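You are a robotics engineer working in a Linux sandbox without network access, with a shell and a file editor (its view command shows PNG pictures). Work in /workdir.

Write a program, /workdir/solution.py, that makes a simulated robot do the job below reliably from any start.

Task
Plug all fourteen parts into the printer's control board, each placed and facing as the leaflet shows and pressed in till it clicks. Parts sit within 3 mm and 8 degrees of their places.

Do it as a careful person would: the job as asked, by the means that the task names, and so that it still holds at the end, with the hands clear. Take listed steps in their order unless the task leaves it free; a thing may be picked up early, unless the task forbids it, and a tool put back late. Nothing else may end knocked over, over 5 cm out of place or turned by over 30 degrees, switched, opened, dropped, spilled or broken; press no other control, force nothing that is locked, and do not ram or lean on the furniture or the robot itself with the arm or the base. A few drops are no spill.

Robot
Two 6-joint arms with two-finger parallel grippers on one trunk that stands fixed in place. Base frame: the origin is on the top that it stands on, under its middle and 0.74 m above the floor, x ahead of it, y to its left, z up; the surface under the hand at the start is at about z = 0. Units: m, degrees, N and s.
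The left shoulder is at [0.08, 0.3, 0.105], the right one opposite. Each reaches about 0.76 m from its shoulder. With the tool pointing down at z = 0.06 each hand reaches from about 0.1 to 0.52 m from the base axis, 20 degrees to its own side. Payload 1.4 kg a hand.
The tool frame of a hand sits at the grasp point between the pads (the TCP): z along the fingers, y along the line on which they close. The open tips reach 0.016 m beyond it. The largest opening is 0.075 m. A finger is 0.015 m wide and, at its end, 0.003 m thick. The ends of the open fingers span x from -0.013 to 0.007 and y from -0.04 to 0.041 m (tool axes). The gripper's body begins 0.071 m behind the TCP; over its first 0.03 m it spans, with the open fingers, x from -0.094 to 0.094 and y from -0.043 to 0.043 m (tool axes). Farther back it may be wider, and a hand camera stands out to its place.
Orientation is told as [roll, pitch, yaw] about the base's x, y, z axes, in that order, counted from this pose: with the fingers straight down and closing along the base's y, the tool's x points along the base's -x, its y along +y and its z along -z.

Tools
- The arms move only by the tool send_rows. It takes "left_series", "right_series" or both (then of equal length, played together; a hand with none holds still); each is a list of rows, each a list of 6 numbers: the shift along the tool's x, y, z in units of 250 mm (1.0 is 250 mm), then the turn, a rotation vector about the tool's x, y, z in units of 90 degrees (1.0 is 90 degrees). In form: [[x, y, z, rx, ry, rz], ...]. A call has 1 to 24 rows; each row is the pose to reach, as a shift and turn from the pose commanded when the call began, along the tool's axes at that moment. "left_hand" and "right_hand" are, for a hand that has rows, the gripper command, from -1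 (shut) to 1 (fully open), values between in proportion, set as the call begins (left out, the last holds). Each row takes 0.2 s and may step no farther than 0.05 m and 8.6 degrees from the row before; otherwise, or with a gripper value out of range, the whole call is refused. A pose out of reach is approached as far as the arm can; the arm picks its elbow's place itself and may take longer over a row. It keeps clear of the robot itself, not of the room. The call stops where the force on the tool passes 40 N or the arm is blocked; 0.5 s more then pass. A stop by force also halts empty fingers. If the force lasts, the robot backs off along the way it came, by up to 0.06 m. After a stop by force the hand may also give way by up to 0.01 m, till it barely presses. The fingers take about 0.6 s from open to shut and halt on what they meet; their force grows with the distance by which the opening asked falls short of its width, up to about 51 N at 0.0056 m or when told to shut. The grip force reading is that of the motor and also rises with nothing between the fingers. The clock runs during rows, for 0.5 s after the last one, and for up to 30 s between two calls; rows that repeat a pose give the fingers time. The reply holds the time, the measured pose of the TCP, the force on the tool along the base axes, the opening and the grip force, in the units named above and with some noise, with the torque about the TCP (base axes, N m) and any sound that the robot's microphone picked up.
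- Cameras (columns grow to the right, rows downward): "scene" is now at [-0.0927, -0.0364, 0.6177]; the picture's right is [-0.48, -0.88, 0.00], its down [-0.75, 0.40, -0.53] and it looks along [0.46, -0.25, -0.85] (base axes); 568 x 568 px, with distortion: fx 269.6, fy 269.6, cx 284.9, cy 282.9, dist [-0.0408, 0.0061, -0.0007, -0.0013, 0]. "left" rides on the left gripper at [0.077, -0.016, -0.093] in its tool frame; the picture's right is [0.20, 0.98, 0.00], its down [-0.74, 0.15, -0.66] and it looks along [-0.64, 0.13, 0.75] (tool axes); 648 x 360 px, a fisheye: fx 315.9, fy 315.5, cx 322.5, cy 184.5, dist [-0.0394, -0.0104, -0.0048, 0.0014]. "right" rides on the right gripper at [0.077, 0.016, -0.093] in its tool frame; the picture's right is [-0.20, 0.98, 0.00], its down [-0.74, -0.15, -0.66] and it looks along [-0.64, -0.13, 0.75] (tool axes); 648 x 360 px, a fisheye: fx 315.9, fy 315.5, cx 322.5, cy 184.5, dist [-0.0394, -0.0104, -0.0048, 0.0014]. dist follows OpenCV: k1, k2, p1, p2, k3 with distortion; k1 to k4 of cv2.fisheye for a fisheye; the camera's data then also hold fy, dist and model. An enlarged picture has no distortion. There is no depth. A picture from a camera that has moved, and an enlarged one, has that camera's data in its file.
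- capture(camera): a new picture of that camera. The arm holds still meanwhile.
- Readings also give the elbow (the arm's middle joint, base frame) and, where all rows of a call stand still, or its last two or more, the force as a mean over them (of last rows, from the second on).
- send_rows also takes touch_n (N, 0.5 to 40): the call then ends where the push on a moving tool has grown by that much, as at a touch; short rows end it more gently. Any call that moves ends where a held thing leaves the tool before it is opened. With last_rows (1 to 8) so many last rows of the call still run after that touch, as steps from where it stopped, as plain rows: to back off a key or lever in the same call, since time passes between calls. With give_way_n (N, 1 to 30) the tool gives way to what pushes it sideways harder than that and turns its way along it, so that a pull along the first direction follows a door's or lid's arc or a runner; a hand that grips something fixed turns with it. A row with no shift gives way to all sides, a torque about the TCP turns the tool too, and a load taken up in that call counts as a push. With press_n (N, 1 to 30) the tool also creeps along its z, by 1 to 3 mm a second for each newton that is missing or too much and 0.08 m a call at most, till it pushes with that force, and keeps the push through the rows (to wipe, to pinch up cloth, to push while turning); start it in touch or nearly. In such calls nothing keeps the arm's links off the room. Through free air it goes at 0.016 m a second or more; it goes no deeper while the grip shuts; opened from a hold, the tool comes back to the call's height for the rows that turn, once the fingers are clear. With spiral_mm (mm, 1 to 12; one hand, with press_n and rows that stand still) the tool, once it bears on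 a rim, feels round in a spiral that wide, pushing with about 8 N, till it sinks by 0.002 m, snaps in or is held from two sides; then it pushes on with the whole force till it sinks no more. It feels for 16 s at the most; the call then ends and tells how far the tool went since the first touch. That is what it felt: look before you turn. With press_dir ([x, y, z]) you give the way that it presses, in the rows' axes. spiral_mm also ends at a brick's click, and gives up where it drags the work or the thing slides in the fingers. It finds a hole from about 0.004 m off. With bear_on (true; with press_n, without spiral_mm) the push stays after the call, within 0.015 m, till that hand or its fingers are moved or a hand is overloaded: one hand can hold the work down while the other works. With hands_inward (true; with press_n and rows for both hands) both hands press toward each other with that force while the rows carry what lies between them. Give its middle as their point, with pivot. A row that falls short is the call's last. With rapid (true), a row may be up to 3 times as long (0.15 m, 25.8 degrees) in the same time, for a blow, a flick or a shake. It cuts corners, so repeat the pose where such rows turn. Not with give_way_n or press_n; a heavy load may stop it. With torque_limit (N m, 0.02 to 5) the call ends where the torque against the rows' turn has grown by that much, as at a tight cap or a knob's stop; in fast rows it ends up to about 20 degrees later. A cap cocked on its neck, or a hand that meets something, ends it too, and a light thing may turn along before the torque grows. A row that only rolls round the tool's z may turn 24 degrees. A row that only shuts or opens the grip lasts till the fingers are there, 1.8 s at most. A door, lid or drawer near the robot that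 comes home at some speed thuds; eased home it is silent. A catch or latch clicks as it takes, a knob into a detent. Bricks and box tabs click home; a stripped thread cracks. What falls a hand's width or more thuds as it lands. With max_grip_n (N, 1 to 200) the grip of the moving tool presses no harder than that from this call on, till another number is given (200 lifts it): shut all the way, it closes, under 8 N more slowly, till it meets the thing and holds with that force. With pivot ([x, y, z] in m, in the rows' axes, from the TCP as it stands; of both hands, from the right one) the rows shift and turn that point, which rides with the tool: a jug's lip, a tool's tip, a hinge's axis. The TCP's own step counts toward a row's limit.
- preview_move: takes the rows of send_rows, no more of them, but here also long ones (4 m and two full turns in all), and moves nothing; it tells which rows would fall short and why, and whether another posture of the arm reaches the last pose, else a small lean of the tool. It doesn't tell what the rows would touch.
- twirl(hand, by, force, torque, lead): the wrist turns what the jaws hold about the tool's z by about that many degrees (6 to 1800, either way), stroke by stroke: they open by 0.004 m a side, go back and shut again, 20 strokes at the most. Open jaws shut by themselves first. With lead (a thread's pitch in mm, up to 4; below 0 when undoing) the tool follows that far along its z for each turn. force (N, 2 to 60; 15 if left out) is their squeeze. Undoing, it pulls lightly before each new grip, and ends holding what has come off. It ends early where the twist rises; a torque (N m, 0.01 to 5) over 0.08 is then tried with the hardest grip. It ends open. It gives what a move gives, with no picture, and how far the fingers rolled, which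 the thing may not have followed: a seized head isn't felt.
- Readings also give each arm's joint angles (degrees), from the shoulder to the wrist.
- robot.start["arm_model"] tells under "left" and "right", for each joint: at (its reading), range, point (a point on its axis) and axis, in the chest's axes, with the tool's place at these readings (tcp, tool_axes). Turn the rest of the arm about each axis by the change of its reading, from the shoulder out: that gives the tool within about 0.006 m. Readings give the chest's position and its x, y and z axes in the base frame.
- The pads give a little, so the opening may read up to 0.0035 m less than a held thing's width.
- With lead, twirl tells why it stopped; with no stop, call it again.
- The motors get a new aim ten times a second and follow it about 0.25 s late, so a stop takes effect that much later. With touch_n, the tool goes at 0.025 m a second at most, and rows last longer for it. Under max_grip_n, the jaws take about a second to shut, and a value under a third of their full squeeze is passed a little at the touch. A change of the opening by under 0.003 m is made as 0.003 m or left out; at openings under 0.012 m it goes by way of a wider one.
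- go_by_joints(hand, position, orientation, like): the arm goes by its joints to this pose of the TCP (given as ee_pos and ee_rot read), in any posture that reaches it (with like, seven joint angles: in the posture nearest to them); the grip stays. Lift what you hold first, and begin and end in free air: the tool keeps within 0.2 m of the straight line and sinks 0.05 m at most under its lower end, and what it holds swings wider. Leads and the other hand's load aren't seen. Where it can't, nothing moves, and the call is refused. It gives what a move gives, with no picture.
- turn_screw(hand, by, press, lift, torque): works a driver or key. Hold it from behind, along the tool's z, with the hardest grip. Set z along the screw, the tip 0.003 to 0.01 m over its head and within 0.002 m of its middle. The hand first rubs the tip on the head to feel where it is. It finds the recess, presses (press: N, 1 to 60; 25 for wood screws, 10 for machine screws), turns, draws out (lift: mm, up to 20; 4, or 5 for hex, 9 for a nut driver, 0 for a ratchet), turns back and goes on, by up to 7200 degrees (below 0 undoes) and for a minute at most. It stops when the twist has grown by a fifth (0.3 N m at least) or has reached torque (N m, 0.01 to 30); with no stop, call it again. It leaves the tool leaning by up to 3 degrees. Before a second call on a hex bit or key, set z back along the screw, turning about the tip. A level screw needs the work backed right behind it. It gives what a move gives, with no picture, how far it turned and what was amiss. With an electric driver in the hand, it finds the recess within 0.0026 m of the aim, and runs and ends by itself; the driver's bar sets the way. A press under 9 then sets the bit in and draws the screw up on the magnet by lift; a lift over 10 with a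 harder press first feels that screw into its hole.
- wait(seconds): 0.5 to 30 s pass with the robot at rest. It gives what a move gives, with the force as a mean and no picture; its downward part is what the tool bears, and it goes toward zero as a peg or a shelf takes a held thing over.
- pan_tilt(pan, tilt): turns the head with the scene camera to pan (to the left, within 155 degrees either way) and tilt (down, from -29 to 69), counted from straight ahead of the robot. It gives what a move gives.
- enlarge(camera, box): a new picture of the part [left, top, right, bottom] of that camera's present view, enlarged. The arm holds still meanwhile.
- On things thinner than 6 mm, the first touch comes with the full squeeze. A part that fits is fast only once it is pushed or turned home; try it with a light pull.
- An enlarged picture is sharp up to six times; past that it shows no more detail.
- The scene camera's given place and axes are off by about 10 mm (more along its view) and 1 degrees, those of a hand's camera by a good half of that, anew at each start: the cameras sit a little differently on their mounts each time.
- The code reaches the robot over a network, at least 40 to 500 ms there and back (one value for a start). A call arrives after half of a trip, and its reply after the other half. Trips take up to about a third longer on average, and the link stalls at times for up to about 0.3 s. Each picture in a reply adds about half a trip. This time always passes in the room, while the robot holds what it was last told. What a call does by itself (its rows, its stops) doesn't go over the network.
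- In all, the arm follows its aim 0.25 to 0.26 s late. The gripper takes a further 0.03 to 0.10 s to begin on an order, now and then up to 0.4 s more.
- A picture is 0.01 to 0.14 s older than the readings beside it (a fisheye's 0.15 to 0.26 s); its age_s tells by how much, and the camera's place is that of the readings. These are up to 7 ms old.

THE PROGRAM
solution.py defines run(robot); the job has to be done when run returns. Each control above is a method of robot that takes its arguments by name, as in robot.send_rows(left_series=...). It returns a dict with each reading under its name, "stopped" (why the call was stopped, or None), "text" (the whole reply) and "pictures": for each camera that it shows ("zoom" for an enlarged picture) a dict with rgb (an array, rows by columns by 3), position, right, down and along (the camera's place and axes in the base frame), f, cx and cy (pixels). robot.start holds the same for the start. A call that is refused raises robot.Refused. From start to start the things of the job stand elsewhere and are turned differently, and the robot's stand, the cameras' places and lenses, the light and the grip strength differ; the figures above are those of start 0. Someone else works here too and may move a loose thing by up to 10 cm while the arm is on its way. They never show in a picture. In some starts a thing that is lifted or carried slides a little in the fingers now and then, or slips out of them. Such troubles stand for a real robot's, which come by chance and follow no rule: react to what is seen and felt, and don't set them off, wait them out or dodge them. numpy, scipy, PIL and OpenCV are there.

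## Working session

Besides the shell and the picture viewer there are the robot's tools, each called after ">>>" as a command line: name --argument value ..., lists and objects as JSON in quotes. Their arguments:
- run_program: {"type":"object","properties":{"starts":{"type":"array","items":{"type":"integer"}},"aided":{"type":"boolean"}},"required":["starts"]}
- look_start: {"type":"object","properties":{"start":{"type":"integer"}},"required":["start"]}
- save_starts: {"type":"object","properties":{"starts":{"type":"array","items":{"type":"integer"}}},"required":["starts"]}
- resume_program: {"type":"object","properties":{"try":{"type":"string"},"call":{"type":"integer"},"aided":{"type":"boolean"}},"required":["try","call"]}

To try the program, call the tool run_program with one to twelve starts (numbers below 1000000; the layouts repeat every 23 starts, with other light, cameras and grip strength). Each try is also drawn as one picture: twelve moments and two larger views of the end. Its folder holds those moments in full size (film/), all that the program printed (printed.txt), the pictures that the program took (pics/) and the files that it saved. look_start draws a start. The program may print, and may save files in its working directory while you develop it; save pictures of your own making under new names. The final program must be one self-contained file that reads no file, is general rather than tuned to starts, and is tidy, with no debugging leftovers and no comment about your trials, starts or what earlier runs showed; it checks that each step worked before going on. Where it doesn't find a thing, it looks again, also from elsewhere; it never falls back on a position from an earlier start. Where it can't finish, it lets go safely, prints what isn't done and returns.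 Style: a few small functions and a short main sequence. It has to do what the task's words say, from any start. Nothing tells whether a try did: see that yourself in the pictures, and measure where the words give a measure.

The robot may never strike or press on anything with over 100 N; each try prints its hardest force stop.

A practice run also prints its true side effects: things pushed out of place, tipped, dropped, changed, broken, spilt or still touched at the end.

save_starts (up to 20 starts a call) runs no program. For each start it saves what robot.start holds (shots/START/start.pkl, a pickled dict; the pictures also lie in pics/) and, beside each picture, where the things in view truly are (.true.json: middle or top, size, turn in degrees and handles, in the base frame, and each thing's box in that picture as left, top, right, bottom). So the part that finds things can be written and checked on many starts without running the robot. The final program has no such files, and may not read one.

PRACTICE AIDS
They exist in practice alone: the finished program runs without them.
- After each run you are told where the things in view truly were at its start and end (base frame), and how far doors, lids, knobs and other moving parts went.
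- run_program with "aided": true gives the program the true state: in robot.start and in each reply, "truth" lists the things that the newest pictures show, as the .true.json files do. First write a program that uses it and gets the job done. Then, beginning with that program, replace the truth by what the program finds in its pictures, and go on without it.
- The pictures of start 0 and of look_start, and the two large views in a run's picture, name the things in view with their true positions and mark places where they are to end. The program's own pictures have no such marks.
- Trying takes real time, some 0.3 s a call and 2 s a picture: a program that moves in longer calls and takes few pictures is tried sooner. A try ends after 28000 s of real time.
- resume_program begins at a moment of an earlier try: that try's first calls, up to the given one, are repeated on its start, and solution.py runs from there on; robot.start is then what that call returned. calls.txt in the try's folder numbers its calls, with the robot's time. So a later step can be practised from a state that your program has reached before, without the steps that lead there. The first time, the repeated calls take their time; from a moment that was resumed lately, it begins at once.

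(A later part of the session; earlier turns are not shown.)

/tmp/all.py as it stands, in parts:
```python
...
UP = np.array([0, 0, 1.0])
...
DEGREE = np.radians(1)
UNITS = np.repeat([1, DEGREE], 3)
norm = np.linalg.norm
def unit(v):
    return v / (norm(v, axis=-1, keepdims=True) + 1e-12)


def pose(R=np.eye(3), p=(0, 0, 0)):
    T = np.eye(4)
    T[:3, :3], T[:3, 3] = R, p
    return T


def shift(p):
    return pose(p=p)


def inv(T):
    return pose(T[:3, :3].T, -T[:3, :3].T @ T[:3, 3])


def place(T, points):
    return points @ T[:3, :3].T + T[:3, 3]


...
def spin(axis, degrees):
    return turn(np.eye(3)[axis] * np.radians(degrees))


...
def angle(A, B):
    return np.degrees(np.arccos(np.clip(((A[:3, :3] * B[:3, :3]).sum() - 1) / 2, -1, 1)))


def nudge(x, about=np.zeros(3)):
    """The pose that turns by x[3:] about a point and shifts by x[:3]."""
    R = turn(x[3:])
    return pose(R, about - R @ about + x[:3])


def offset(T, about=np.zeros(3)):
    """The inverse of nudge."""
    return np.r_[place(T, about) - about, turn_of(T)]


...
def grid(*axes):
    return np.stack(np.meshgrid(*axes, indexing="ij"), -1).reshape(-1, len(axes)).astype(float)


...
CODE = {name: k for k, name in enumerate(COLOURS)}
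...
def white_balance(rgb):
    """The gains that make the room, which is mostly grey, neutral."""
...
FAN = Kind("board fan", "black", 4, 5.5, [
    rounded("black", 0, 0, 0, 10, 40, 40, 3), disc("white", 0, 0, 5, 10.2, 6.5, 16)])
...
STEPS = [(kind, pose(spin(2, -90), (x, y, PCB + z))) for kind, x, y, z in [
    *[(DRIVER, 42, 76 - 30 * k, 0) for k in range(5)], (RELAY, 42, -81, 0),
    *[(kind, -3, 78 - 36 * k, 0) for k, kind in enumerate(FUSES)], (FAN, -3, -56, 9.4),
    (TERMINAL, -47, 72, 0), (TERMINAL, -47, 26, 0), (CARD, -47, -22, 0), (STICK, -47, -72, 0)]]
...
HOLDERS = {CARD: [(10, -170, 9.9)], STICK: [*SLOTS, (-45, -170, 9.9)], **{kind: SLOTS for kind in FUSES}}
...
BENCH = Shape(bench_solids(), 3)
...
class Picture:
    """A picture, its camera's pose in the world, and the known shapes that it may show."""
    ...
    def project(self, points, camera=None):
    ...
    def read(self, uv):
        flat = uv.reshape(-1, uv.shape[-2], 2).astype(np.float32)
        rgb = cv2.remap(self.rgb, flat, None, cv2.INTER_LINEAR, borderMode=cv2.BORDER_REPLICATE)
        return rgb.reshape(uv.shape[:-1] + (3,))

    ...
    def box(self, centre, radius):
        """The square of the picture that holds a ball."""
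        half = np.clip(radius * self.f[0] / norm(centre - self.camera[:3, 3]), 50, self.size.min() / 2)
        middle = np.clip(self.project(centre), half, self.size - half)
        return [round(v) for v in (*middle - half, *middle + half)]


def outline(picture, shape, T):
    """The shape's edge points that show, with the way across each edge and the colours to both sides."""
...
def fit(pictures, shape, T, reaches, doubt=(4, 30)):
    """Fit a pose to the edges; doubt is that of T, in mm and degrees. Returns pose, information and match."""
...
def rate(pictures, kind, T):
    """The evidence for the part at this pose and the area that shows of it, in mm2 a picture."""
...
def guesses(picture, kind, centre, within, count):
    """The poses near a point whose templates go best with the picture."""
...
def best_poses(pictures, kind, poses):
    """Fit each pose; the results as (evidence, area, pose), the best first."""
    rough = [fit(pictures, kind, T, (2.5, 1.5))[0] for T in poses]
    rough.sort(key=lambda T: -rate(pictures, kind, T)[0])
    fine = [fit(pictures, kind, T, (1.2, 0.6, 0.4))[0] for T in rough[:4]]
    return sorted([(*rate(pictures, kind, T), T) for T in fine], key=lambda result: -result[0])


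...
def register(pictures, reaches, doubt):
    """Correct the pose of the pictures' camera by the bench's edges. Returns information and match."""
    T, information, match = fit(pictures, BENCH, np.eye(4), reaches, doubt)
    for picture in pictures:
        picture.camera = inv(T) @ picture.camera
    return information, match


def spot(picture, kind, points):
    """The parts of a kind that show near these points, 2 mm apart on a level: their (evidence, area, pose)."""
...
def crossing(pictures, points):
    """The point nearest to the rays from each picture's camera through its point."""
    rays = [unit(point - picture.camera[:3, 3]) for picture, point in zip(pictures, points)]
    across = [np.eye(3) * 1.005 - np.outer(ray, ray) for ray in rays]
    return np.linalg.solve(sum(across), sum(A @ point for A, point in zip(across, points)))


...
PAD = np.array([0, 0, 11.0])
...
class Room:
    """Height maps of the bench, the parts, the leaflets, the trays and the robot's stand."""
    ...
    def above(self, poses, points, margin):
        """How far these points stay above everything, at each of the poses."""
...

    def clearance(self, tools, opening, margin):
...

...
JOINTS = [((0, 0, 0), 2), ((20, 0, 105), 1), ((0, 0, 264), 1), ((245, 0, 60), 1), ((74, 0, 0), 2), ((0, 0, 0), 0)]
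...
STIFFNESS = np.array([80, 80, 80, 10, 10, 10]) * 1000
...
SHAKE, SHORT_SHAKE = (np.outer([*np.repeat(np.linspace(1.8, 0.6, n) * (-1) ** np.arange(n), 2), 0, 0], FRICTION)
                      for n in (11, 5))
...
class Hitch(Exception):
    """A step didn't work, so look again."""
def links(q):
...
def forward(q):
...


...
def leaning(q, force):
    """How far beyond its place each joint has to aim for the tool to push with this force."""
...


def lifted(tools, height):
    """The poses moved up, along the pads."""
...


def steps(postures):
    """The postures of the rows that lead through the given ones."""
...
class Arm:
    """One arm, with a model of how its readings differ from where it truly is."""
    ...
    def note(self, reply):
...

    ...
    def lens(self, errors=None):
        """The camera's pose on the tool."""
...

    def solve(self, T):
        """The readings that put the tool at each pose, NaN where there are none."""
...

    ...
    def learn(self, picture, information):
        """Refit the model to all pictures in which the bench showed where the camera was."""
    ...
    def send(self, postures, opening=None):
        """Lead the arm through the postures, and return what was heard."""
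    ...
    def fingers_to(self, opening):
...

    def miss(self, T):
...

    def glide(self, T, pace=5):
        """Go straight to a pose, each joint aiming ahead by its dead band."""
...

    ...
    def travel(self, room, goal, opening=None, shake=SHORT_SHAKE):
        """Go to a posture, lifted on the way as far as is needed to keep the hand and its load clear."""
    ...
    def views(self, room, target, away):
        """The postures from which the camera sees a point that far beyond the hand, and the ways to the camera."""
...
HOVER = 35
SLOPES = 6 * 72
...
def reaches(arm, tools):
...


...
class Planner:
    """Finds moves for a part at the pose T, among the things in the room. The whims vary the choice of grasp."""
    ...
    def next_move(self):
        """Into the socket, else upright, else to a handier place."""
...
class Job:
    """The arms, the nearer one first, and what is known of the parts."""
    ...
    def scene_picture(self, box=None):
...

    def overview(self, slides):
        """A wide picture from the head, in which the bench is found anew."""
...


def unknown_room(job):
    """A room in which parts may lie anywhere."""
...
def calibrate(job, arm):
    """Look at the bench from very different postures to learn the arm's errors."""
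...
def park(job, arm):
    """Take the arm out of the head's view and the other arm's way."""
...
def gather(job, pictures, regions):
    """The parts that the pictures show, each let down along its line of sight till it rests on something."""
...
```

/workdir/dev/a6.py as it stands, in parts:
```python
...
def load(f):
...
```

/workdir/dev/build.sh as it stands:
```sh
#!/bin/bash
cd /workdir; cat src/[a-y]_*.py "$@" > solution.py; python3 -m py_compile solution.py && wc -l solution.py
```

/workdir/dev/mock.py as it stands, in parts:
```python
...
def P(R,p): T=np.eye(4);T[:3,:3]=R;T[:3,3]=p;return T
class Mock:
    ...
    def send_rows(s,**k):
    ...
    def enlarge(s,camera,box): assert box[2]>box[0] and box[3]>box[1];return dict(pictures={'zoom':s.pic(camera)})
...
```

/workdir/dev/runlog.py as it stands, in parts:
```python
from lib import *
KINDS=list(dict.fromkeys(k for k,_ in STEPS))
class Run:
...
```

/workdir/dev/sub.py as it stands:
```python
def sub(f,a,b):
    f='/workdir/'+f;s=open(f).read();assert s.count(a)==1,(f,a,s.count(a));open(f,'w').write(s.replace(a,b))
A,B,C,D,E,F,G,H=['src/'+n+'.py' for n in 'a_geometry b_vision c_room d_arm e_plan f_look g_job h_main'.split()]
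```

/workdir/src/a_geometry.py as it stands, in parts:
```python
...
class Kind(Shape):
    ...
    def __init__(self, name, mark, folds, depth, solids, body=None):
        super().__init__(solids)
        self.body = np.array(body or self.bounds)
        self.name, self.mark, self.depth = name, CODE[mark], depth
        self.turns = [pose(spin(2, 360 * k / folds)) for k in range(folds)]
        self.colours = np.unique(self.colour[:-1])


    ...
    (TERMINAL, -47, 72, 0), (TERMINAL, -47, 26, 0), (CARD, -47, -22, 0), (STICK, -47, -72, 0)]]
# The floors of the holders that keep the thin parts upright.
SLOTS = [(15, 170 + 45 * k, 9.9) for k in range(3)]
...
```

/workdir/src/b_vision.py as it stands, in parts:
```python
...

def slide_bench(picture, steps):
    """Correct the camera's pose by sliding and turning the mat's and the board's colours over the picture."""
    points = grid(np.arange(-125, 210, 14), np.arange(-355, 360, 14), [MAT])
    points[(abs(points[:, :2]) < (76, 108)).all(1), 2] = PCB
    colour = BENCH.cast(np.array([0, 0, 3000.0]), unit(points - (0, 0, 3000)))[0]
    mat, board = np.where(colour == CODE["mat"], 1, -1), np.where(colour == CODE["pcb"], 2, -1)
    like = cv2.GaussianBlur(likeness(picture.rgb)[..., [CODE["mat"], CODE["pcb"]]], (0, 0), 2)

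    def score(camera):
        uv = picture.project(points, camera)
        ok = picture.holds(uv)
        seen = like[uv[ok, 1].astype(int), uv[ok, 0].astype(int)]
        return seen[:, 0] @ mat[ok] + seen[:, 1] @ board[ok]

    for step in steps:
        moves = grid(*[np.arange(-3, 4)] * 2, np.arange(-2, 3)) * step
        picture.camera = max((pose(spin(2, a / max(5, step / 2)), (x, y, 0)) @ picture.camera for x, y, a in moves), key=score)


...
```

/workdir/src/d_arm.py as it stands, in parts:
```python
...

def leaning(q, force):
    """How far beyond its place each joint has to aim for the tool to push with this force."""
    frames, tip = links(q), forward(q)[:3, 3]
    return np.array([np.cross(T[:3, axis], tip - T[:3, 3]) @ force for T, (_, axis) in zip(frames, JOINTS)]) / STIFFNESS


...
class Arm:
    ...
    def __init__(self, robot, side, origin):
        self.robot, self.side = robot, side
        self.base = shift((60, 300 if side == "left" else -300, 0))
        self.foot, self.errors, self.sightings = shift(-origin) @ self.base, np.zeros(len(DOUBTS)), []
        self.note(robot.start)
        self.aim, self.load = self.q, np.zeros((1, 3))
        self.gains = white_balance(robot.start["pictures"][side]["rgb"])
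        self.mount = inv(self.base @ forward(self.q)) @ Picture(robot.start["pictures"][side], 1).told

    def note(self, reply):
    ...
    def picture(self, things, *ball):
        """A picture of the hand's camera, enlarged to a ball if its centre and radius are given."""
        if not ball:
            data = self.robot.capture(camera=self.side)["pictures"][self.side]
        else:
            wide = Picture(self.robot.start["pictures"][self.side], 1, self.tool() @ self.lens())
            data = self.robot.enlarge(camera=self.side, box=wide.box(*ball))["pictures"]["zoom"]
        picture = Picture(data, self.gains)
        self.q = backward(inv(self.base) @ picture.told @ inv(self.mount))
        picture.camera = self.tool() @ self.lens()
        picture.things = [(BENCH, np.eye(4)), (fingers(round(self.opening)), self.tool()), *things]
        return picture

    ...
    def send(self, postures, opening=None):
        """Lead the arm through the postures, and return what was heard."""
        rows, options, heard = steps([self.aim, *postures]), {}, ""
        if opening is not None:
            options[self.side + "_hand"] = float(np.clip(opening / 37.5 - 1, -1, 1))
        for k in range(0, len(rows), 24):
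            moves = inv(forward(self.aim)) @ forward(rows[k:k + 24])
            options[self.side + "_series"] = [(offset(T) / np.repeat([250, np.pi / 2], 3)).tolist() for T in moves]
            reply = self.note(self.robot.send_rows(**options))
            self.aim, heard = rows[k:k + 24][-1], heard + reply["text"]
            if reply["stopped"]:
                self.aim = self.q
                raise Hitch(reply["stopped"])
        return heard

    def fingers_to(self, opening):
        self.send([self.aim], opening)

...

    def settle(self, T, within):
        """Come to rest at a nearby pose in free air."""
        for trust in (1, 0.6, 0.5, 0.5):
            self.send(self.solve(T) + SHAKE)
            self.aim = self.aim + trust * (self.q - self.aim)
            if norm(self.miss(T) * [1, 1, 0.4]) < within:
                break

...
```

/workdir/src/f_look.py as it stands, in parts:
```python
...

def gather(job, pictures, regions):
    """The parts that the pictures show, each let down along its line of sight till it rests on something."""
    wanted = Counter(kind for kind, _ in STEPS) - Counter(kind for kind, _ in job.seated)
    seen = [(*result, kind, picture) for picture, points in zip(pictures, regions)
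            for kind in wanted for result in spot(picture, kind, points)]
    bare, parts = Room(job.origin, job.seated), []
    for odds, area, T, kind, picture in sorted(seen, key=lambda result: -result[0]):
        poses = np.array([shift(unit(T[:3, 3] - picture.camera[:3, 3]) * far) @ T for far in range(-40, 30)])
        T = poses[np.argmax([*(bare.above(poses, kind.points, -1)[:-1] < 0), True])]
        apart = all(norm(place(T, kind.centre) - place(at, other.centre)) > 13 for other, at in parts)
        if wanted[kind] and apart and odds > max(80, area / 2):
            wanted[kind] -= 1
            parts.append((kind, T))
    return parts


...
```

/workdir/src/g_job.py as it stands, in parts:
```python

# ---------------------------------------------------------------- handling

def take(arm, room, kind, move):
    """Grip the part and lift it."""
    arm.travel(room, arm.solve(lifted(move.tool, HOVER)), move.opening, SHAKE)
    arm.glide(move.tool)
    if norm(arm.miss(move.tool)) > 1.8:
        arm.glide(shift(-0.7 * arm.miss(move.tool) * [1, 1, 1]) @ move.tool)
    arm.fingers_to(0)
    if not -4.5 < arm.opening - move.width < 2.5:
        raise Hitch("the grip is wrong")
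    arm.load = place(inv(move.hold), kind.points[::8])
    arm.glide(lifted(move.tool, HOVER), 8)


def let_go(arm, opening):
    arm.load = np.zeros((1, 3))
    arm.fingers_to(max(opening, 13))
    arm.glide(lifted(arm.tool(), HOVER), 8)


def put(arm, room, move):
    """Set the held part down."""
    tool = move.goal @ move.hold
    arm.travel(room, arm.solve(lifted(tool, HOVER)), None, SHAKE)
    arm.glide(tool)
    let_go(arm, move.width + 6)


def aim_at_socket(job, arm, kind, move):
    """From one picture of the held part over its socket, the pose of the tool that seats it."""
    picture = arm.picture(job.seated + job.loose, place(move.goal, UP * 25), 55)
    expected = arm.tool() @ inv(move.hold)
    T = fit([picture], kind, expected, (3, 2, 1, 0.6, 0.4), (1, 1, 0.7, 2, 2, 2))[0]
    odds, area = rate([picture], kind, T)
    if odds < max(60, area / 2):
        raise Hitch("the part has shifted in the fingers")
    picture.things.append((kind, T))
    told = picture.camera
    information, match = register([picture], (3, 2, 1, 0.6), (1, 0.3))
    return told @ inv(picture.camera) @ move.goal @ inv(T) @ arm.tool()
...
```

View /tmp/m.png

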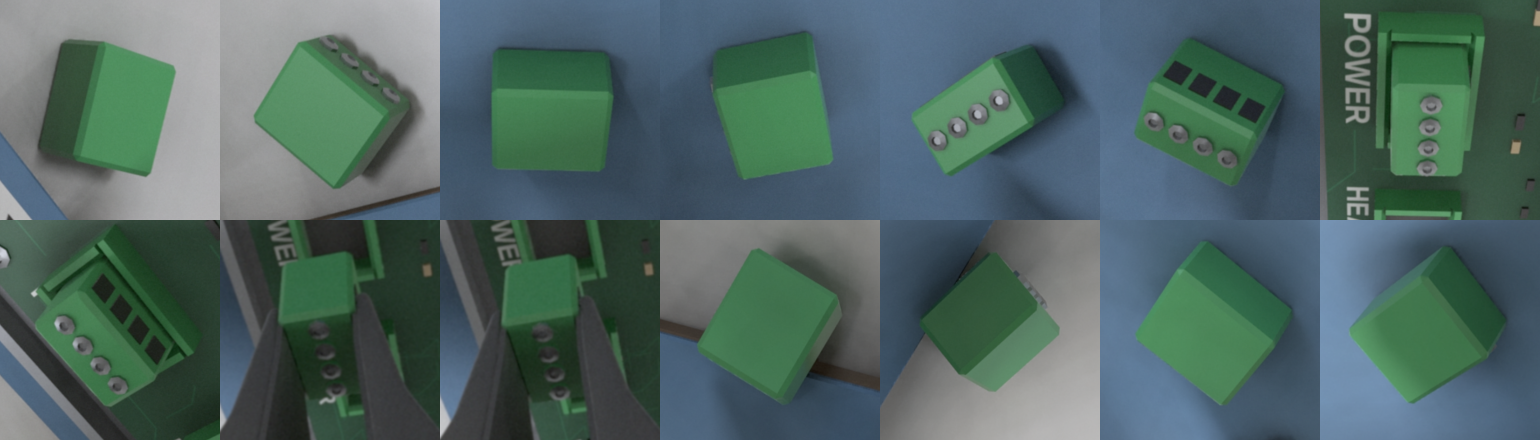

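```bash
cd /workdir && grep -hE "in hand|press|settled|plan.*PLUG" runs/015_start0/printed.txt runs/015_start2/printed.txt | cut -c1-170 | sed 's/^\[[0-9]* [0-9]*s\] *//' | head -90
```

```text
plan 0s right PLUG x lean 0 0 pad [ 0. -3. 14.] width 14.9 open 28.9 to [42.  76.  23.5] q [ 61.   7.  28.  55.   0. -15.]
in hand [0.4 0.3 0.1 0.6 0.5 0.1] odds -61 per -0.2 match 0.45 board [ 0.4  1.4 -0.   0.  -0.2 -0. ] 0.45
settled in 2 [ 0.4  0.4 -0.6]
press 8 False miss [-0.6 -0.   1.4] -> [-0.6 -0.7  1.1] open 13.8
press 16 False miss [-0.6 -0.7  1.1] -> [-0.1 -1.  -0. ] open 13.8
press 24 False miss [-0.1 -1.  -0. ] -> [-0.2 -0.7 -0.3] open 13.8
press 31 False miss [-0.2 -0.7 -0.3] -> [-0.3 -0.6 -0.6] open 13.8
plan 1s right PLUG x lean 0 0 pad [ 0.  3. 15.] width 15.5 open 29.5 to [ 42.  -81.   23.5] q [50. 10. 25. 55.  1. 68.]
in hand [-0.1 -0.1 -0.4 -0.1  0.  -0.3] odds -17 per -0.0 match 0.38 board [ 0.7  0.5  0.2 -0.1 -0.3  0.1] 0.49
settled in 2 [-0.6 -0.1 -0.4]
press 8 False miss [-0.6 -0.7  5.5] -> [-0.4 -0.7  4.8] open 15.0
press 16 False miss [-0.4 -0.7  4.8] -> [-0.6 -0.5  3.2] open 15.0
press 24 False miss [-0.6 -0.5  3.2] -> [-0.9 -1.  -0.2] open 15.0
press 31 False miss [-0.9 -1.  -0.2] -> [-0.4 -0.2 -0.3] open 15.0
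plan 1s right PLUG y lean 3 0 pad [-3.  -0.1 15.4] width 14.2 open 28.1 to [-47.   72.   23.5] q [ 57.   6.  28.  53.   0. -15.]
in hand [-0.3  0.4 -0.1  0.1  0.9  0.1] odds -66 per -0.2 match 0.18 board [ 0.7  0.7  0.  -0.1  0.   0.1] 0.41
settled in 4 [-0.5 -0.5 -0.5]
press 8 False miss [-1.5 -0.   6.4] -> [-1.7 -0.1  6.1] open 12.9
in hand [ 0.5 -0.1 -0.  -0.1  0.5  0.2] odds -85 per -0.2 match 0.22 board [ 1.2  0.   0.1 -0.  -0.  -0.1] 0.42
settled in 1 [0.5 0.1 0.7]
press 8 False miss [-0.  -0.2  0.6] -> [-0.3  0.4  0.4] open 12.9
press 16 False miss [-0.3  0.4  0.4] -> [-0.1  0.1 -0.6] open 12.9
press 24 False miss [-0.1  0.1 -0.6] -> [-0.4 -0.3 -0.9] open 12.9
press 31 False miss [-0.4 -0.3 -0.9] -> [-0.5  0.1 -0.9] open 12.9
plan 2s right PLUG y lean 1 0 pad [-3.  -0.1 15. ] width 3.8 open 17.8 to [-47.  -22.   23.5] q [-52.  15.  17.  56.  -1.  40.]
in hand [ 0.3 -0.4  0.1 -0.7 -0.  -0.4] odds -29 per -0.2 match 0.21 board [ 1.1  0.   0.1 -0.  -0.  -0.1] 0.42
plan 3s right PLUG x lean 1 0 pad [ 0. -3. 18.] width 18.0 open 32.0 to [-47.  -72.   23.5] q [-49.   7.  26.  55.  -1. -45.]
in hand [-0.2  0.1  0.2  0.8 -1.3 -0.5] odds -45 per -0.1 match 0.41 board [ 0.2 -0.2  0.  -0.1 -0.  -0.1] 0.35
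settled in 1 [ 0.5 -0.3  0.6]
press 8 False miss [-1.3 -0.1  8.4] -> [-1.3  0.1  8.3] open 17.1
in hand [-0.2  0.2  0.2  0.6 -1.3 -0.4] odds -45 per -0.1 match 0.43 board [ 0.4  0.   0.1 -0.1 -0.1  0. ] 0.35
settled in 3 [-0.3 -0.  -0.5]
press 8 False miss [-1.8  0.4  8.3] -> [-1.5  0.9  8.4] open 17.1
in hand [-0.2  0.2  0.1  0.5 -1.3 -0.2] odds -43 per -0.1 match 0.43 board [ 0.4 -0.3 -0.2 -0.1 -0.   0. ] 0.34
settled in 4 [ 0.2  0.  -0.6]
press 8 False miss [0.6 0.1 5.2] -> [ 0.4 -0.3  4.1] open 17.1
press 16 False miss [ 0.4 -0.3  4.1] -> [0.1 0.  2.5] open 17.1
press 24 False miss [0.1 0.  2.5] -> [-0.1  0.  -1. ] open 17.1
press 31 False miss [-0.1  0.  -1. ] -> [-0.   0.3 -1. ] open 17.1
plan 1s right PLUG y lean 2 0 pad [-3.   1.1 19. ] width 13.7 open 27.7 to [42.  76.  23.5] q [ 50.   6.  28.  56.  -1. -73.]
in hand [-0.1  0.8 -0.   0.5  0.5  0.6] odds -32 per -0.1 match 0.39 board [ 1.3 -0.3 -0.4  0.  -0.2 -0.1] 0.45
settled in 3 [-0.1  0.5  0.6]
press 8 False miss [-0.1  1.   4.8] -> [-0.3  0.7  4.7] open 13.0
in hand [-0.1  1.   0.   1.   0.6  0.7] odds -31 per -0.1 match 0.41 board [ 1.1  0.3 -0.7 -0.1 -0.2  0.1] 0.45
settled in 1 [ 0.  -0.2 -0.6]
press 8 False miss [0.1 0.6 4.9] -> [-0.2  0.1  5.2] open 13.0
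in hand [-0.2  0.8  0.   0.5  0.7  0.6] odds -31 per -0.1 match 0.40 board [ 1.3  0.3 -0.4 -0.  -0.2  0. ] 0.44
settled in 2 [ 0.6 -0.2 -0.6]
press 8 False miss [-1.1 -0.2  4.6] -> [-1.5  0.2  4.8] open 13.0
plan 1s right PLUG y lean 0 0 pad [ 3.  0. 15.] width 22.8 open 36.8 to [ 42.  -81.   23.5] q [34.  5. 31. 56. -1. 93.]
in hand [-1.6  0.8 -0.5 -0.5  0.7 -0. ] odds -24 per -0.0 match 0.52 board [ 1.5  0.3  0.1 -0.1 -0.1  0.1] 0.43
settled in 4 [-0.1 -0.3 -0.3]
press 8 False miss [ 0.3 -1.5  4.4] -> [ 0.1 -1.6  3.9] open 22.1
press 16 False miss [ 0.1 -1.6  3.9] -> [ 0.1 -1.4  2.5] open 22.1
press 24 False miss [ 0.1 -1.4  2.5] -> [-0.3 -1.1 -0.8] open 22.1
press 31 False miss [-0.3 -1.1 -0.8] -> [ 0.1 -1.  -0.9] open 22.1
plan 1s right PLUG y lean 2 0 pad [-3.  -0.1 15. ] width 3.8 open 17.8 to [-47.  -22.   23.5] q [-39.  19.  13.  61.   0.  48.]
in hand [-0.   0.1  0.1 -0.3 -0.7 -0.7] odds -30 per -0.2 match 0.30 board [ 1.6  0.3 -0.1 -0.2  0.   0.1] 0.47
settled in 2 [ 0.1  0.6 -0.2]
press 8 False miss [-0.4 -1.1  4.2] -> [-0.6 -0.9  2. ] open 4.9
press 16 False miss [-0.6 -0.9  2. ] -> [-0.8 -0.9 -0.5] open 4.9
press 24 False miss [-0.8 -0.9 -0.5] -> [-0.7 -1.1 -0.7] open 4.9
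press 31 False miss [-0.7 -1.1 -0.7] -> [-0.9 -0.9 -0.7] open 4.9
plan 4s right PLUG x lean 3 0 pad [ 0. -3. 18.] width 18.0 open 32.0 to [-47.  -72.   23.5] q [-33.   8.  26.  55.  -1. -35.]
in hand [-0.1  0.7  0.3  0.7 -1.2  0.2] odds -19 per -0.0 match 0.31 board [ 1.2  0.6  0.5 -0.1  0.   0.1] 0.37
settled in 3 [ 0.   0.3 -1. ]
press 8 False miss [-0.5 -0.1  7.3] -> [-0.5 -0.3  7.1] open 16.9
press 16 False miss [-0.5 -0.3  7.1] -> [-0.6 -0.4  7.2] open 16.9
press 24 False miss [-0.6 -0.4  7.2] -> [-0.5 -0.1  7. ] open 16.9
press 31 False miss [-0.5 -0.1  7. ] -> [-0.7 -0.6  7. ] open 16.9
```

```bash
cd /workdir && python3 - <<'EOF'
import sys; sys.path.insert(0,'dev')
from sub import *
# ---- arm
sub(D,'''def leaning(q, force):
    """How far beyond its place each joint has to aim for the tool to push with this force."""
    frames, tip = links(q), forward(q)[:3, 3]
    return np.array([np.cross(T[:3, axis], tip - T[:3, 3]) @ force for T, (_, axis) in zip(frames, JOINTS)]) / STIFFNESS
''','''def leaning(q, point, forces):
    """How far beyond its place each joint has to aim for a point on the tool to push with each force."""
    frames, point = links(q), place(forward(q), point)
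    levers = [np.cross(T[:3, axis], point - T[:3, 3]) for T, (_, axis) in zip(frames, JOINTS)]
    return forces @ np.transpose(levers) / STIFFNESS
''')
sub(D,'''        self.aim, self.load = self.q, np.zeros((1, 3))
        self.gains = white_balance(robot.start["pictures"][side]["rgb"])
        self.mount = inv(self.base @ forward(self.q)) @ Picture(robot.start["pictures"][side], 1).told
''','''        self.aim, self.load, self.heard = self.q, np.zeros((1, 3)), ""
        self.gains = white_balance(robot.start["pictures"][side]["rgb"])
        self.wide = Picture(robot.start["pictures"][side], 1)
        self.mount = inv(self.base @ forward(self.q)) @ self.wide.told
''')
sub(D,'''            wide = Picture(self.robot.start["pictures"][self.side], 1, self.tool() @ self.lens())
            data = self.robot.enlarge(camera=self.side, box=wide.box(*ball))["pictures"]["zoom"]
''','''            self.wide.camera = self.tool() @ self.lens()
            data = self.robot.enlarge(camera=self.side, box=self.wide.box(*ball))["pictures"]["zoom"]
''')
sub(D,'''        """Lead the arm through the postures, and return what was heard."""
        rows, options, heard = steps([self.aim, *postures]), {}, ""
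''','''        """Lead the arm through the postures."""
        rows, options = steps([self.aim, *postures]), {}
''')
sub(D,'''            reply = self.note(self.robot.send_rows(**options))
            self.aim, heard = rows[k:k + 24][-1], heard + reply["text"]
            if reply["stopped"]:
                self.aim = self.q
                raise Hitch(reply["stopped"])
        return heard
''','''            try:
                reply = self.note(self.robot.send_rows(**options))
            except self.robot.Refused as refusal:
                raise Hitch(refusal) from refusal
            self.aim, self.heard = rows[k:k + 24][-1], self.heard[-5000:] + reply["text"]
            if reply["stopped"]:
                self.aim = self.q
                raise Hitch(reply["stopped"])
''')
sub(D,'''    def settle(self, T, within):''','''    def reach(self, T):
        """Glide to a pose, and make up for what is missing."""
        self.glide(T)
        if 1.8 < norm(self.miss(T)) < 7:
            self.glide(shift(-0.7 * self.miss(T)) @ T)

    def settle(self, T, within):''')
sub(A,'''        self.name, self.mark, self.depth = name, CODE[mark], depth
        self.turns = [pose(spin(2, 360 * k / folds)) for k in range(folds)]
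''','''        self.name, self.mark, self.depth = name, CODE[mark], depth
        self.turns = np.array([pose(spin(2, 360 * k / folds)) for k in range(folds)])
        self.flips = [nudge(np.r_[0, 0, 0, axis * np.pi], self.bounds[0].mean(0)) for axis in np.eye(4)[:, 1:]]
''')
sub(B,'''def slide_bench(''','''def rate_flips(picture, kind, T):
    """The evidence for the part at about this pose, and turned end for end about each of its axes."""
    T = fit([picture], kind, T, (1.2, 0.6, 0.4))[0]
    return np.array([rate([picture], kind, T @ flip)[0] for flip in kind.flips])


def slide_bench(''')
s=open(F).read()
s=s[:s.index('def gather(')]+'''def gather(job, pictures, regions, kinds):
    """The parts that the pictures show, each let down along its line of sight till it rests on something."""
    wanted = Counter(kind for kind, _ in STEPS if kind in kinds) - Counter(kind for kind, _ in job.seated)
    seen = [(*result, kind, picture) for picture, points in zip(pictures, regions)
            for kind in wanted for result in spot(picture, kind, points)]
    bare, parts = Room(job.origin, job.seated), []
    for odds, area, T, kind, picture in sorted(seen, key=lambda result: -result[0]):
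        poses = np.array([shift(unit(T[:3, 3] - picture.camera[:3, 3]) * far) @ T for far in range(-40, 30)])
        T = poses[np.argmax([*(bare.above(poses, kind.points, -1)[:-1] < 0), True])]
        if wanted[kind] and odds > max(80, area / 2) and all(apart((kind, T), part) > 13 for part in parts):
            wanted[kind] -= 1
            parts.append((kind, T))
    return parts


def apart(*parts):
    return norm(np.subtract(*[place(T, kind.centre) for kind, T in parts]))


def region(centre, half):
    xs, ys = (np.arange(c - h, c + h, 2) for c, h in zip(centre, half))
    return grid(xs[xs < 214], ys, [15]).reshape(-1, len(ys), 3)


def survey(job):
    """Find the loose parts from the head. What was known stays where it agrees, or where the part is hidden."""
    for arm in job.arms:
        park(job, arm)
    wide = job.overview((5,))
    centres = grid([0], (-270, 0, 270), [0])
    tiles = [job.scene_picture(wide.box(centre, 270)) for centre in centres]
    register(tiles, (14, 9, 6, 4, 2.5, 1.5), (15, 1.5))
    seen = gather(job, tiles, [region(centre, (230, 155)) for centre in centres], KINDS - {FAN})
    new = [part for part in seen if all(old[0] is not part[0] or apart(old, part) > 20 for old in job.loose)]
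    job.loose.sort(key=lambda old: min([apart(old, part) for part in seen if part[0] is old[0]], default=0))
    known, job.loose = new + job.loose, []
    for part in known:
        if sum(kind is part[0] for kind, _ in job.loose + job.seated) < sum(kind is part[0] for kind, _ in STEPS):
            job.loose.append(part)


def sweep(job, kind, near):
    """Search with the hand's camera, which also sees behind things, and yield the poses of what it finds."""
    arm, room = job.arms[0], unknown_room(job)
    for target in sorted(grid((-130, 0, 130), range(-350, 351, 140), [56]), key=lambda target: norm(target - near)):
        q, ways = arm.views(room, target, 65)
        with suppress(Hitch):
            if len(q):
                arm.travel(room, q[np.argmin(abs(q - arm.q).max(1) - 4 * ways[:, 2])], 75)
                yield from (T for _, T in gather(job, [arm.picture(job.seated)], [region(target, (130, 130))], {kind}))


def close_picture(job, kind, T, earlier):
    """A close picture of the part, from a side from which the earlier ones don't show it."""
    arm, centre = job.arms[0], place(T, kind.centre)
    q, ways = arm.views(job.room(), centre, 60)
    if not len(q):
        raise Hitch("no view of the part")
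    had = np.reshape([unit(picture.camera[:3, 3] - centre) for picture in earlier], (-1, 3))
    shown = np.maximum(abs(ways @ T[:3, 1:3]), abs(had @ T[:3, 1:3]).max(0, initial=0))
    costs = (5 * abs(ways[:, 2] - 0.8) + 15 * np.maximum(ways @ had.T - 0.75, 0).sum(1)
             + 5 * np.maximum(0.55 - shown, 0).sum(1) * (len(kind.turns) == 1) * len(had)
             + 2 * np.maximum(-0.6 - q[:, 1], 0) + abs(q - arm.q) @ [1, 1, 1, 0.7, 0.7, 0.5])
    arm.travel(job.room((kind, T)), q[np.argmin(costs + job.random.uniform(0, 0.4, len(q)))], 75)
    return arm.picture(job.seated, centre, kind.radius + 16)


def locate(pictures, kind, guess):
    """The part's pose in two close pictures."""
    first, second = (guesses(picture, kind, place(guess, kind.centre), 12, 4) for picture in pictures)
    centre = crossing(pictures, [place(poses[0], kind.centre) for poses in (first, second)])
    poses = [shift(centre - place(T, kind.centre)) @ T for T in (guess, *first, *second)]
    odds, area, T = best_poses(pictures, kind, poses)[0]
    if odds < max(80, area / 2):
        raise Hitch("the part isn't there")
    return min(T @ kind.turns, key=lambda T: angle(T, guess))


def look(job, kind, guess):
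    """The part's pose, from close by. More pictures are taken while it is in doubt which way round it is."""
    pictures = [close_picture(job, kind, guess, [])]
    pictures.append(close_picture(job, kind, guess, pictures))
    T = locate(pictures, kind, guess)
    if len(kind.turns) > 1:
        return T
    odds = sum(rate_flips(picture, kind, T) for picture in pictures)
    while np.diff(np.sort(odds))[-1] < 30 and len(pictures) < 4:
        pictures.append(close_picture(job, kind, T, pictures))
        odds += rate_flips(pictures[-1], kind, T)
    return T @ kind.flips[odds.argmax()]


def candidates(job, kind, seat):
    """Yield where a part of this kind may be: where it was last, where the head sees one, where the hand does."""
    def known():
        k = next(k for k, part in enumerate(job.loose) if part[0] is kind)
        return job.loose.pop(k)[1]

    last = seat
    if any(other is kind for other, _ in job.loose):
        yield (last := known())
    survey(job)
    job.loose.sort(key=lambda part: apart(part, (kind, last)))
    while any(other is kind for other, _ in job.loose):
        yield known()
    yield from sweep(job, kind, last[:3, 3])


def find(job, kind, seat):
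    """The pose of a loose part of this kind, which is taken off the list; None if there is none."""
    for guess in candidates(job, kind, seat):
        with suppress(Hitch):
            return look(job, kind, guess)
    return None
'''
open(F,'w').write(s)
sub(A,'''# The floors of the holders''','''KINDS = {kind for kind, _ in STEPS}
# The floors of the holders''')
open(G,'w').write('''

# ---------------------------------------------------------------- handling

def let_go(job, arm, width):
    """Open as wide as there is room for, and draw the hand up."""
    arm.load, room = np.zeros((1, 3)), job.room()
    wide = room.clearance(arm.tool(), width + 14, 2) > min(room.clearance(arm.tool(), width + 6, 2), 1) - 0.5
    arm.fingers_to(max(width + (14 if wide else 6), 13))
    arm.glide(lifted(arm.tool(), HOVER), 8)


def take(job, arm, kind, move):
    """Grip the part and lift it."""
    low = job.room().clearance(move.tool, move.opening, 0) < 2
    arm.travel(job.room((kind, move.tool @ inv(move.hold))), arm.solve(lifted(move.tool, HOVER)), move.opening, SHAKE)
    arm.reach(lifted(move.tool, -1.0 * low))
    if norm(arm.miss(move.tool)) < 5:
        arm.fingers_to(0)
    if not -4 < arm.opening - move.width < 2.5:
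        let_go(job, arm, move.opening - 6)
        raise Hitch("the fingers didn't get the part")
    arm.load = place(inv(move.hold), kind.points[::8])
    arm.glide(lifted(move.tool, HOVER), 8)
    if arm.miss(move.tool)[2] < HOVER / 2:
        arm.glide(lifted(move.tool, 2 * HOVER), 8)


def put(job, arm, tool, width):
    """Set the held part down."""
    arm.travel(job.room(), arm.solve(lifted(tool, HOVER)), None, SHAKE)
    arm.reach(lifted(tool, -0.7))
    let_go(job, arm, width)


def in_hand(picture, tool, kind, hold):
    """The pose of the held part, which may have slid or turned between the pads."""
    closing = abs(hold[:3, 1])
    slides = [tool @ nudge(np.array([0, 0, deep, 0, tilt * DEGREE, 0]), PAD) @ inv(hold)
              for deep, tilt in product((0, 5), (0, -12, 12))]
    fits = [fit([picture], kind, T, (3, 2, 1, 0.6, 0.4), np.r_[1.5 - 0.7 * closing, 2 + 2 * closing])[0] for T in slides]
    rates = np.array([rate([picture], kind, T) for T in fits])
    best = np.argmax(rates[:, 0] + 0.1 * rates[0, 1] * (np.arange(len(fits)) == 0))
    if rates[best, 0] < rates[best, 1] / 5 or rate_flips(picture, kind, fits[best])[3] > rates[best, 0] + 100:
        raise Hitch("the part isn't held as it should be")
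    return fits[best]


def aim_at_socket(job, arm, kind, move):
    """From one picture of the held part over its socket, the pose of the tool that seats it."""
    picture = arm.picture(job.seated + job.loose, place(move.goal, UP * 25), 55)
    T = in_hand(picture, arm.tool(), kind, move.hold)
    picture.things.append((kind, T))
    grip = inv(T) @ picture.camera
    information, match = register([picture], (3, 2, 1, 0.6), (1, 0.3))
    if match > 0.3:
        arm.learn(picture, information)
    tool = arm.tool() @ arm.lens() @ inv(picture.camera) @ move.goal @ grip @ inv(arm.lens())
    if not reaches(arm, tool) or job.room().clearance(tool, move.width, 0) < -3:
        raise Hitch("the part has slid too far in the fingers")
    return tool


def press(arm, tool, point, force, sway):
    """Push a point on the tool down, twisting to and fro about it while a sideways push circles round."""
    turns = np.radians(np.arange(45, 721, 45))
    size = np.minimum(np.minimum(turns, turns[-1] - turns) / 2, 1)
    twists = [nudge(np.r_[np.zeros(5), a], place(tool, point)) @ tool for a in size * np.sin(1.5 * turns) * sway / 120]
    forces = np.stack([sway * size * np.cos(turns), sway * size * np.sin(turns), np.full(len(turns), -force)], 1)
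    arm.send(arm.solve(np.array(twists)) + leaning(arm.solve(tool), point, forces))


def work_in(arm, kind, move, tool):
    """Work the part into its socket, ever more firmly, or lightly into a holder. Says whether it is home."""
    arm.heard, point = "", inv(move.hold)[:3, 3]
    with suppress(Hitch):
        for force, sway in PRESSES if move.plugs else PRESSES[:1]:
            if force > 20 and arm.miss(tool)[2] > kind.depth - 1.5:
                break
            press(arm, tool, point, force, sway)
            if snapped(arm):
                break
    arm.send(arm.solve(tool) + SHORT_SHAKE[4:])
    return snapped(arm) or arm.miss(tool)[2] < (0.3 if move.plugs else 4)


def snapped(arm):
    return "snap" in arm.heard or "click" in arm.heard


def insert(job, arm, kind, move):
    """Put the held part into its socket or holder, and let go of it once it is home."""
    arm.travel(job.room(), arm.solve(lifted(move.goal @ move.hold, HOVER)))
    for attempt in range(3):
        tool = shift(job.random.normal(0, 0.5 * attempt, 3) * [1, 1, 0]) @ aim_at_socket(job, arm, kind, move)
        arm.glide(lifted(tool, kind.depth + 4.5))
        arm.settle(lifted(tool, kind.depth + 4.5), 0.8)
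        arm.glide(tool, 3)
        if work_in(arm, kind, move, tool):
            return let_go(job, arm, move.width)
        arm.glide(lifted(tool, HOVER))
        arm.send(arm.aim + SHORT_SHAKE)
    raise Hitch("the part doesn't go in")


def carry_out(job, kind, move):
    """Make a move. After a hitch, a part that is still held goes back to where it came from."""
    arm = job.arms[0]
    try:
        take(job, arm, kind, move)
        if move.plugs or move.goal[2, 2] > 0.9 and kind in HOLDERS:
            insert(job, arm, kind, move)
        else:
            put(job, arm, move.goal @ move.hold, move.width)
    except Hitch:
        with suppress(Hitch):
            if arm.load.any() and arm.opening > 1.5:
                put(job, arm, move.tool, move.width)
        if arm.load.any() or arm.opening < 10:
            let_go(job, arm, move.width)
        raise
''')
s=open(G).read().replace('''# ---------------------------------------------------------------- handling
''','''# ---------------------------------------------------------------- handling

# The downward and sideways forces, in N, with which a part is worked in.
PRESSES = [(4, 4), (7, 7), (15, 4), (23, 3), (31, 3)]

''');open(G,'w').write(s)
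open(H,'w').write('''

# ---------------------------------------------------------------- the job

def sits(job, kind, seat):
    """Whether a part that was pressed home is seen in its place, facing the right way; else where it is."""
    T = seat
    with suppress(Hitch):
        T = look(job, kind, seat)
    return apart((kind, T), (kind, seat)) < 5 and angle(T, seat) < 20, T


def install(job, kind, seat):
    """Move a part of this kind till it is plugged in. Says whether it is."""
    hitches = 0
    for attempt in range(14):
        try:
            T = find(job, kind, seat)
        except Hitch:
            continue
        if T is None:
            return False
        try:
            whims = job.random.uniform(0, 10 * hitches + 10 * max(attempt - 3, 0), SLOPES)
            move = Planner(job.arms[0], job.room(), kind, T, seat, whims).next_move()
            carry_out(job, kind, move)
            done, T = sits(job, kind, move.goal) if move.plugs else (False, move.goal)
            if done:
                job.seated.append((kind, move.goal))
                return True
        except Hitch:
            hitches += 1
        job.loose.insert(0, (kind, T))
    return False


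def run(robot):
    job, left = Job(robot), STEPS
    try:
        calibrate(job, job.arms[0])
        survey(job)
        for _ in range(2):
            left = [(kind, seat) for kind, seat in left if not install(job, kind, seat)]
        park(job, job.arms[0])
    except Hitch as hitch:
        print("Stopped:", hitch)
    print("Not plugged in: " + ", ".join(kind.name for kind, _ in left) if left else "All parts are plugged in.")
''')
EOF
cat > dev/hooks.py <<'EOF'

# ================= dev hooks
import time, pickle, re, base64, zlib, copy
np.set_printoptions(precision=1, suppress=True, linewidth=200)
DEV = dict(calls=0, t=0, n=0, log=[], t0=time.time(), job=None, file=open('trace.txt', 'a'), hitches=[], moves=0)
def say(*a): print('[%d %ds]' % (DEV['calls'], DEV['t']), *a, flush=True, file=DEV['file'])
def show6(T, about=np.zeros(3)): return offset(T, about) / UNITS
def draw(p, things, size=420, gamma=.75):
    scale = size / p.size[0]
    im = cv2.resize((255 * np.clip(p.rgb[..., ::-1] / 255, 0, 1) ** gamma).astype(np.uint8), None, fx=scale, fy=scale, interpolation=cv2.INTER_AREA)
    for shape, T in things:
        for u, v in (p.project(place(T, shape.points[outline(p, shape, T)[0]])) + .5) * scale - .5:
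            cv2.circle(im, (int(u * 16), int(v * 16)), 10, (0, 0, 255) if shape is BENCH else (0, 255, 255), -1, cv2.LINE_AA, 4)
    return im
def keep(tag, p, things, size=420):
    im = draw(p, things, size); cv2.putText(im, f'{p.call} {tag}', (4, 16), 0, .55, (255, 255, 255), 2); cv2.imwrite(f'v{p.call:04d}_{tag.split()[0]}.jpg', im)
KL = list(dict.fromkeys(k for k, _ in STEPS))
def pack(p): return dict(call=p.call, camera=p.camera0, things=[(KL.index(s) if s in KL else -1 if s is BENCH else -2, T) for s, T in p.things], opening=p.opening, gains=p.gains)
class Spy:
    def __init__(s, robot): s.robot = robot; s.start = robot.start; s.Refused = robot.Refused
    def __getattr__(s, name):
        def call(**kw):
            r = getattr(s.robot, name)(**kw); DEV['calls'] += 1; DEV['t'] = r.get('time', DEV['t']); DEV['reply'] = r
            odd = [l for l in r.get('text', '').split('\n') if l and not re.match(r'(left|right|chest|head|time)', l)]
            if name == 'send_rows' and odd: say('   text:', odd)
            if r.get('truth') is not None: DEV['truth'] = r['truth']
            return r
        return call
def wrap(owner, name):
    def deco(f):
        old = owner[name] if isinstance(owner, dict) else getattr(owner, name)
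        new = lambda *a, **k: f(old, *a, **k)
        owner.__setitem__(name, new) if isinstance(owner, dict) else setattr(owner, name, new)
    return deco
G_ = globals()
@wrap(Hitch, '__init__')
def _(old, h, *a):
    old(h, *a); say('HITCH', *a); DEV['hitches'].append('%d:%s' % (DEV['calls'], str(a[0])[:28]))
@wrap(Picture, '__init__')
def _(old, p, data, gains, *a):
    old(p, data, gains, *a); p.call = DEV['calls']; p.gains = gains; p.opening = 75
@wrap(Arm, 'picture')
def _(old, arm, *a):
    p = old(arm, *a); p.camera0 = p.camera; p.opening = arm.opening; DEV.setdefault('pics', []).append(p); DEV['pics'] = DEV['pics'][-4:]; return p
@wrap(Job, 'scene_picture')
def _(old, job, *a):
    p = old(job, *a); p.camera0 = p.camera; DEV['job'] = job; return p
@wrap(G_, 'calibrate')
def _(old, job, arm):
    if arm.sightings: return
    old(job, arm); m = np.array([show6(arm.tool(q) @ arm.lens() @ s, BENCH.centre) for q, s, _ in arm.sightings])
    say('calibrated', arm.side, len(m), 'rms', np.sqrt((m ** 2).mean(0)).round(2).tolist(), 'origin', job.origin, 'mount', arm.errors[18:] / UNITS)
@wrap(G_, 'gather')
def _(old, job, pictures, regions, kinds):
    t = time.time(); parts = old(job, pictures, regions, kinds)
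    say('gather %.0fs' % (time.time() - t), ' '.join(f'{k.name.split()[0][:4]}{place(T, k.centre)[:2].round().astype(int).tolist()}'.replace(' ', '') for k, T in parts))
    for p in pictures: keep('survey', p, parts, 568); p.camera0 = p.camera
    DEV['log'].append(dict(what='gather', pictures=[pack(p) for p in pictures], origin=job.origin, parts=[(KL.index(k), T) for k, T in parts]))
    return parts
@wrap(G_, 'best_poses')
def _(old, pictures, kind, poses):
    DEV['best'] = old(pictures, kind, poses); return DEV['best']
@wrap(G_, 'rate_flips')
def _(old, *a):
    r = old(*a); DEV['flips'] = DEV.get('flips', 0) + r; return r
@wrap(G_, 'look')
def _(old, job, kind, guess):
    DEV['best'] = None; DEV['pics'] = []; DEV['flips'] = np.zeros(4); T = None
    try: T = old(job, kind, guess); return T
    finally:
        if DEV['best']:
            o, a, B = DEV['best'][0]; T = B if T is None else T; c = place(T, kind.centre); f = np.sort(DEV['flips'])
            say('look', kind.name, 'odds', round(o), 'per %.1f' % (o / (a + 1)), 'at', c, 'moved', c - place(guess, kind.centre), 'up', T[2, :3].round(2).tolist(), 'turned %.0f' % angle(T, guess), 'above %.1f' % job.room().above(T, kind.points, -1), *(['lead %.0f in %d' % (f[-1] - f[-2], len(DEV['pics']))] if f.any() else []))
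            for p in DEV['pics']: keep('look ' + kind.name, p, [(kind, T)], 320)
            DEV['log'].append(dict(what='look', pictures=[pack(p) for p in DEV['pics']], kind=KL.index(kind), guess=guess, T=T))
def lean_of(X): return round(np.degrees(np.arccos(min(1, -X[2, 2]))))
@wrap(Planner, 'next_move')
def _(old, P):
    t = time.time(); m = old(P); DEV['moves'] += 1
    say('plan %.0fs' % (time.time() - t), P.arm.side, 'PLUG' if m.plugs else 'UP' if m.goal[2, 2] > .9 else 'LAY', 'xyz'[abs(m.hold[:3, 1]).argmax()], 'lean', lean_of(m.tool), lean_of(m.goal @ m.hold), 'pad', place(m.hold, PAD), 'width %.1f open %.1f' % (m.width, m.opening), 'to', m.goal[:3, 3], 'q', np.degrees(P.arm.solve(m.tool)).round())
    return m
@wrap(Arm, 'glide')
def _(old, arm, T, *a):
    old(arm, T, *a); DEV['miss'] = arm.miss(T); DEV['target'] = T
@wrap(Arm, 'reach')
def _(old, arm, T):
    old(arm, T); DEV['miss'] = arm.miss(T)
@wrap(Arm, 'fingers_to')
def _(old, arm, opening):
    m = DEV.get('miss'); before = arm.tool(); old(arm, opening)
    say('   fingers', round(opening), '->', round(arm.opening, 1), 'miss', m, 'shift', place(arm.tool(), PAD) - place(before, PAD), 'F', DEV['reply'][arm.side + '_ft_force'])
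@wrap(Arm, 'settle')
def _(old, arm, T, within):
    c = DEV['calls']; old(arm, T, within); say('   settled in', DEV['calls'] - c, arm.miss(T))
@wrap(G_, 'in_hand')
def _(old, p, tool, kind, hold):
    T = None
    try: T = old(p, tool, kind, hold); return T
    finally:
        S = tool @ inv(hold) if T is None else T; o, a = rate([p], kind, S); DEV['held'] = S
        say('   in hand', show6(inv(tool) @ S @ hold, PAD), 'odds %.0f per %.1f' % (o, o / (a + 1)))
        DEV['log'].append(dict(what='hand', pictures=[pack(p)], kind=KL.index(kind), tool=tool, hold=hold, T=S))
@wrap(G_, 'register')
def _(old, pictures, *a):
    r = old(pictures, *a); DEV['match'] = r[1]; return r
@wrap(G_, 'aim_at_socket')
def _(old, job, arm, kind, move):
    try: return old(job, arm, kind, move)
    finally:
        p = DEV['pics'][-1]; E = p.camera0 @ inv(p.camera); p.camera = p.camera0; DEV['log'][-1].update(goal=move.goal, E=E)
        say('   board', show6(E, move.goal[:3, 3]), '%.2f' % DEV['match'])
        p.things = p.things[1:2]; keep('hand ' + kind.name, p, [(kind, DEV['held']), (BENCH, E)], 640)
@wrap(G_, 'press')
def _(old, arm, tool, point, force, sway):
    before = arm.miss(tool)
    try: old(arm, tool, point, force, sway)
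    finally: say('   press', force, sway, 'miss', before, '->', arm.miss(tool), 'turn', show6(arm.tool() @ inv(tool))[3:], 'open %.1f' % arm.opening, 'Fz', DEV['reply'][arm.side + '_ft_force'][2])
def freeze(job):
    arms = []
    for a in job.arms:
        d = {k: v for k, v in vars(a).items() if k != 'robot'}; d['wide'] = {k: v for k, v in vars(a.wide).items() if k != 'rgb'}; arms.append(d)
    d = {k: v for k, v in vars(job).items() if k != 'robot'}; d['arms'] = arms
    for n in ('loose', 'seated'): d[n] = [(KL.index(k), T) for k, T in d[n]]
    return base64.b85encode(zlib.compress(pickle.dumps((d, DEV['calls'])))).decode()
def thaw(text, robot):
    d, DEV['calls'] = pickle.loads(zlib.decompress(base64.b85decode(text))); job = Job.__new__(Job); arms = []
    for a in d['arms']:
        arm = Arm.__new__(Arm); w = Picture.__new__(Picture); vars(w).update(a['wide']); vars(arm).update(a, robot=robot, wide=w); arms.append(arm)
    for n in ('loose', 'seated'): d[n] = [(KL[k], T) for k, T in d[n]]
    vars(job).update(d, robot=robot, arms=arms); return job
@wrap(G_, 'install')
def _(old, job, kind, seat):
    say('=====', kind.name, len(job.seated) + 1); open(f's{DEV["calls"]}.state', 'w').write(freeze(job))
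    n, m = len(DEV['hitches']), DEV['moves']; r = old(job, kind, seat)
    DEV.setdefault('brief', []).append(f'{kind.name.split()[0][:4]}{DEV["moves"] - m}' + ('' if r else ' FAILED') + (str(DEV['hitches'][n:][:5]) if DEV['hitches'][n:] else ''))
    pickle.dump(DEV['log'], open('log.pkl', 'wb')); return r
def dump(): pickle.dump(DEV['log'], open('log.pkl', 'wb')); print(' '.join(DEV.get('brief', [])), '| sim %.0f real %.0f s' % (DEV['t'], time.time() - DEV['t0']))
@wrap(G_, 'run')
def _(old, robot):
    try: old(Spy(robot))
    finally: dump()
EOF
sed -i 's/^KINDS=list/KL=list/; s/KINDS\[/KL[/g' dev/runlog.py
cat > dev/x4.py <<'EOF'


def run(robot):
    job = Job(Spy(robot))
    try:
        calibrate(job, job.arms[0]); survey(job)
        for k in (0, 6, 9, 13, 12): install(job, *STEPS[k])
    finally: dump()
EOF
dev/build.sh dev/hooks.py dev/x4.py; cd dev; timeout 300 python3 mock.py 0 2>&1 | tail -5; tail -20 /tmp/mock/trace.txt | cut -c1-200
```

```text
1522 solution.py
step0 FAILED["38:the part isn't there", "49:the part isn't there", "53:the part isn't there", "57:the part isn't there", "64:the part isn't there"] red0 FAILED["163:the part isn't there", "173:the part isn't there", "180:the part isn't there", "188:the part isn't there", "195:the part isn't there"] boar14 FAILED["304:the part isn't there", "321:the fingers didn't get the p", "327:the part isn't there", "344:the fingers didn't get the p", "350:the part isn't there"] firm0 FAILED["593:the part isn't there", "602:the part isn't there"] wire0 FAILED["645:the part isn't there"] | sim 1576 real 286 s
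mock time 1575.8000000000015 calls 408 pics 281
[670 1533s] gather 0s 
[671 1538s]    text: ['mock']
[672 1538s] gather 0s 
[673 1544s]    text: ['mock']
[674 1545s]    text: ['mock']
[675 1545s] gather 0s 
[676 1549s]    text: ['mock']
[677 1549s] gather 0s 
[678 1553s]    text: ['mock']
[679 1553s] gather 0s 
[680 1558s]    text: ['mock']
[681 1558s] gather 0s 
[682 1562s]    text: ['mock']
[683 1562s] gather 0s 
[684 1567s]    text: ['mock']
[685 1567s] gather 0s 
[686 1571s]    text: ['mock']
[687 1571s] gather 0s 
[688 1575s]    text: ['mock']
[689 1575s] gather 0s 
```

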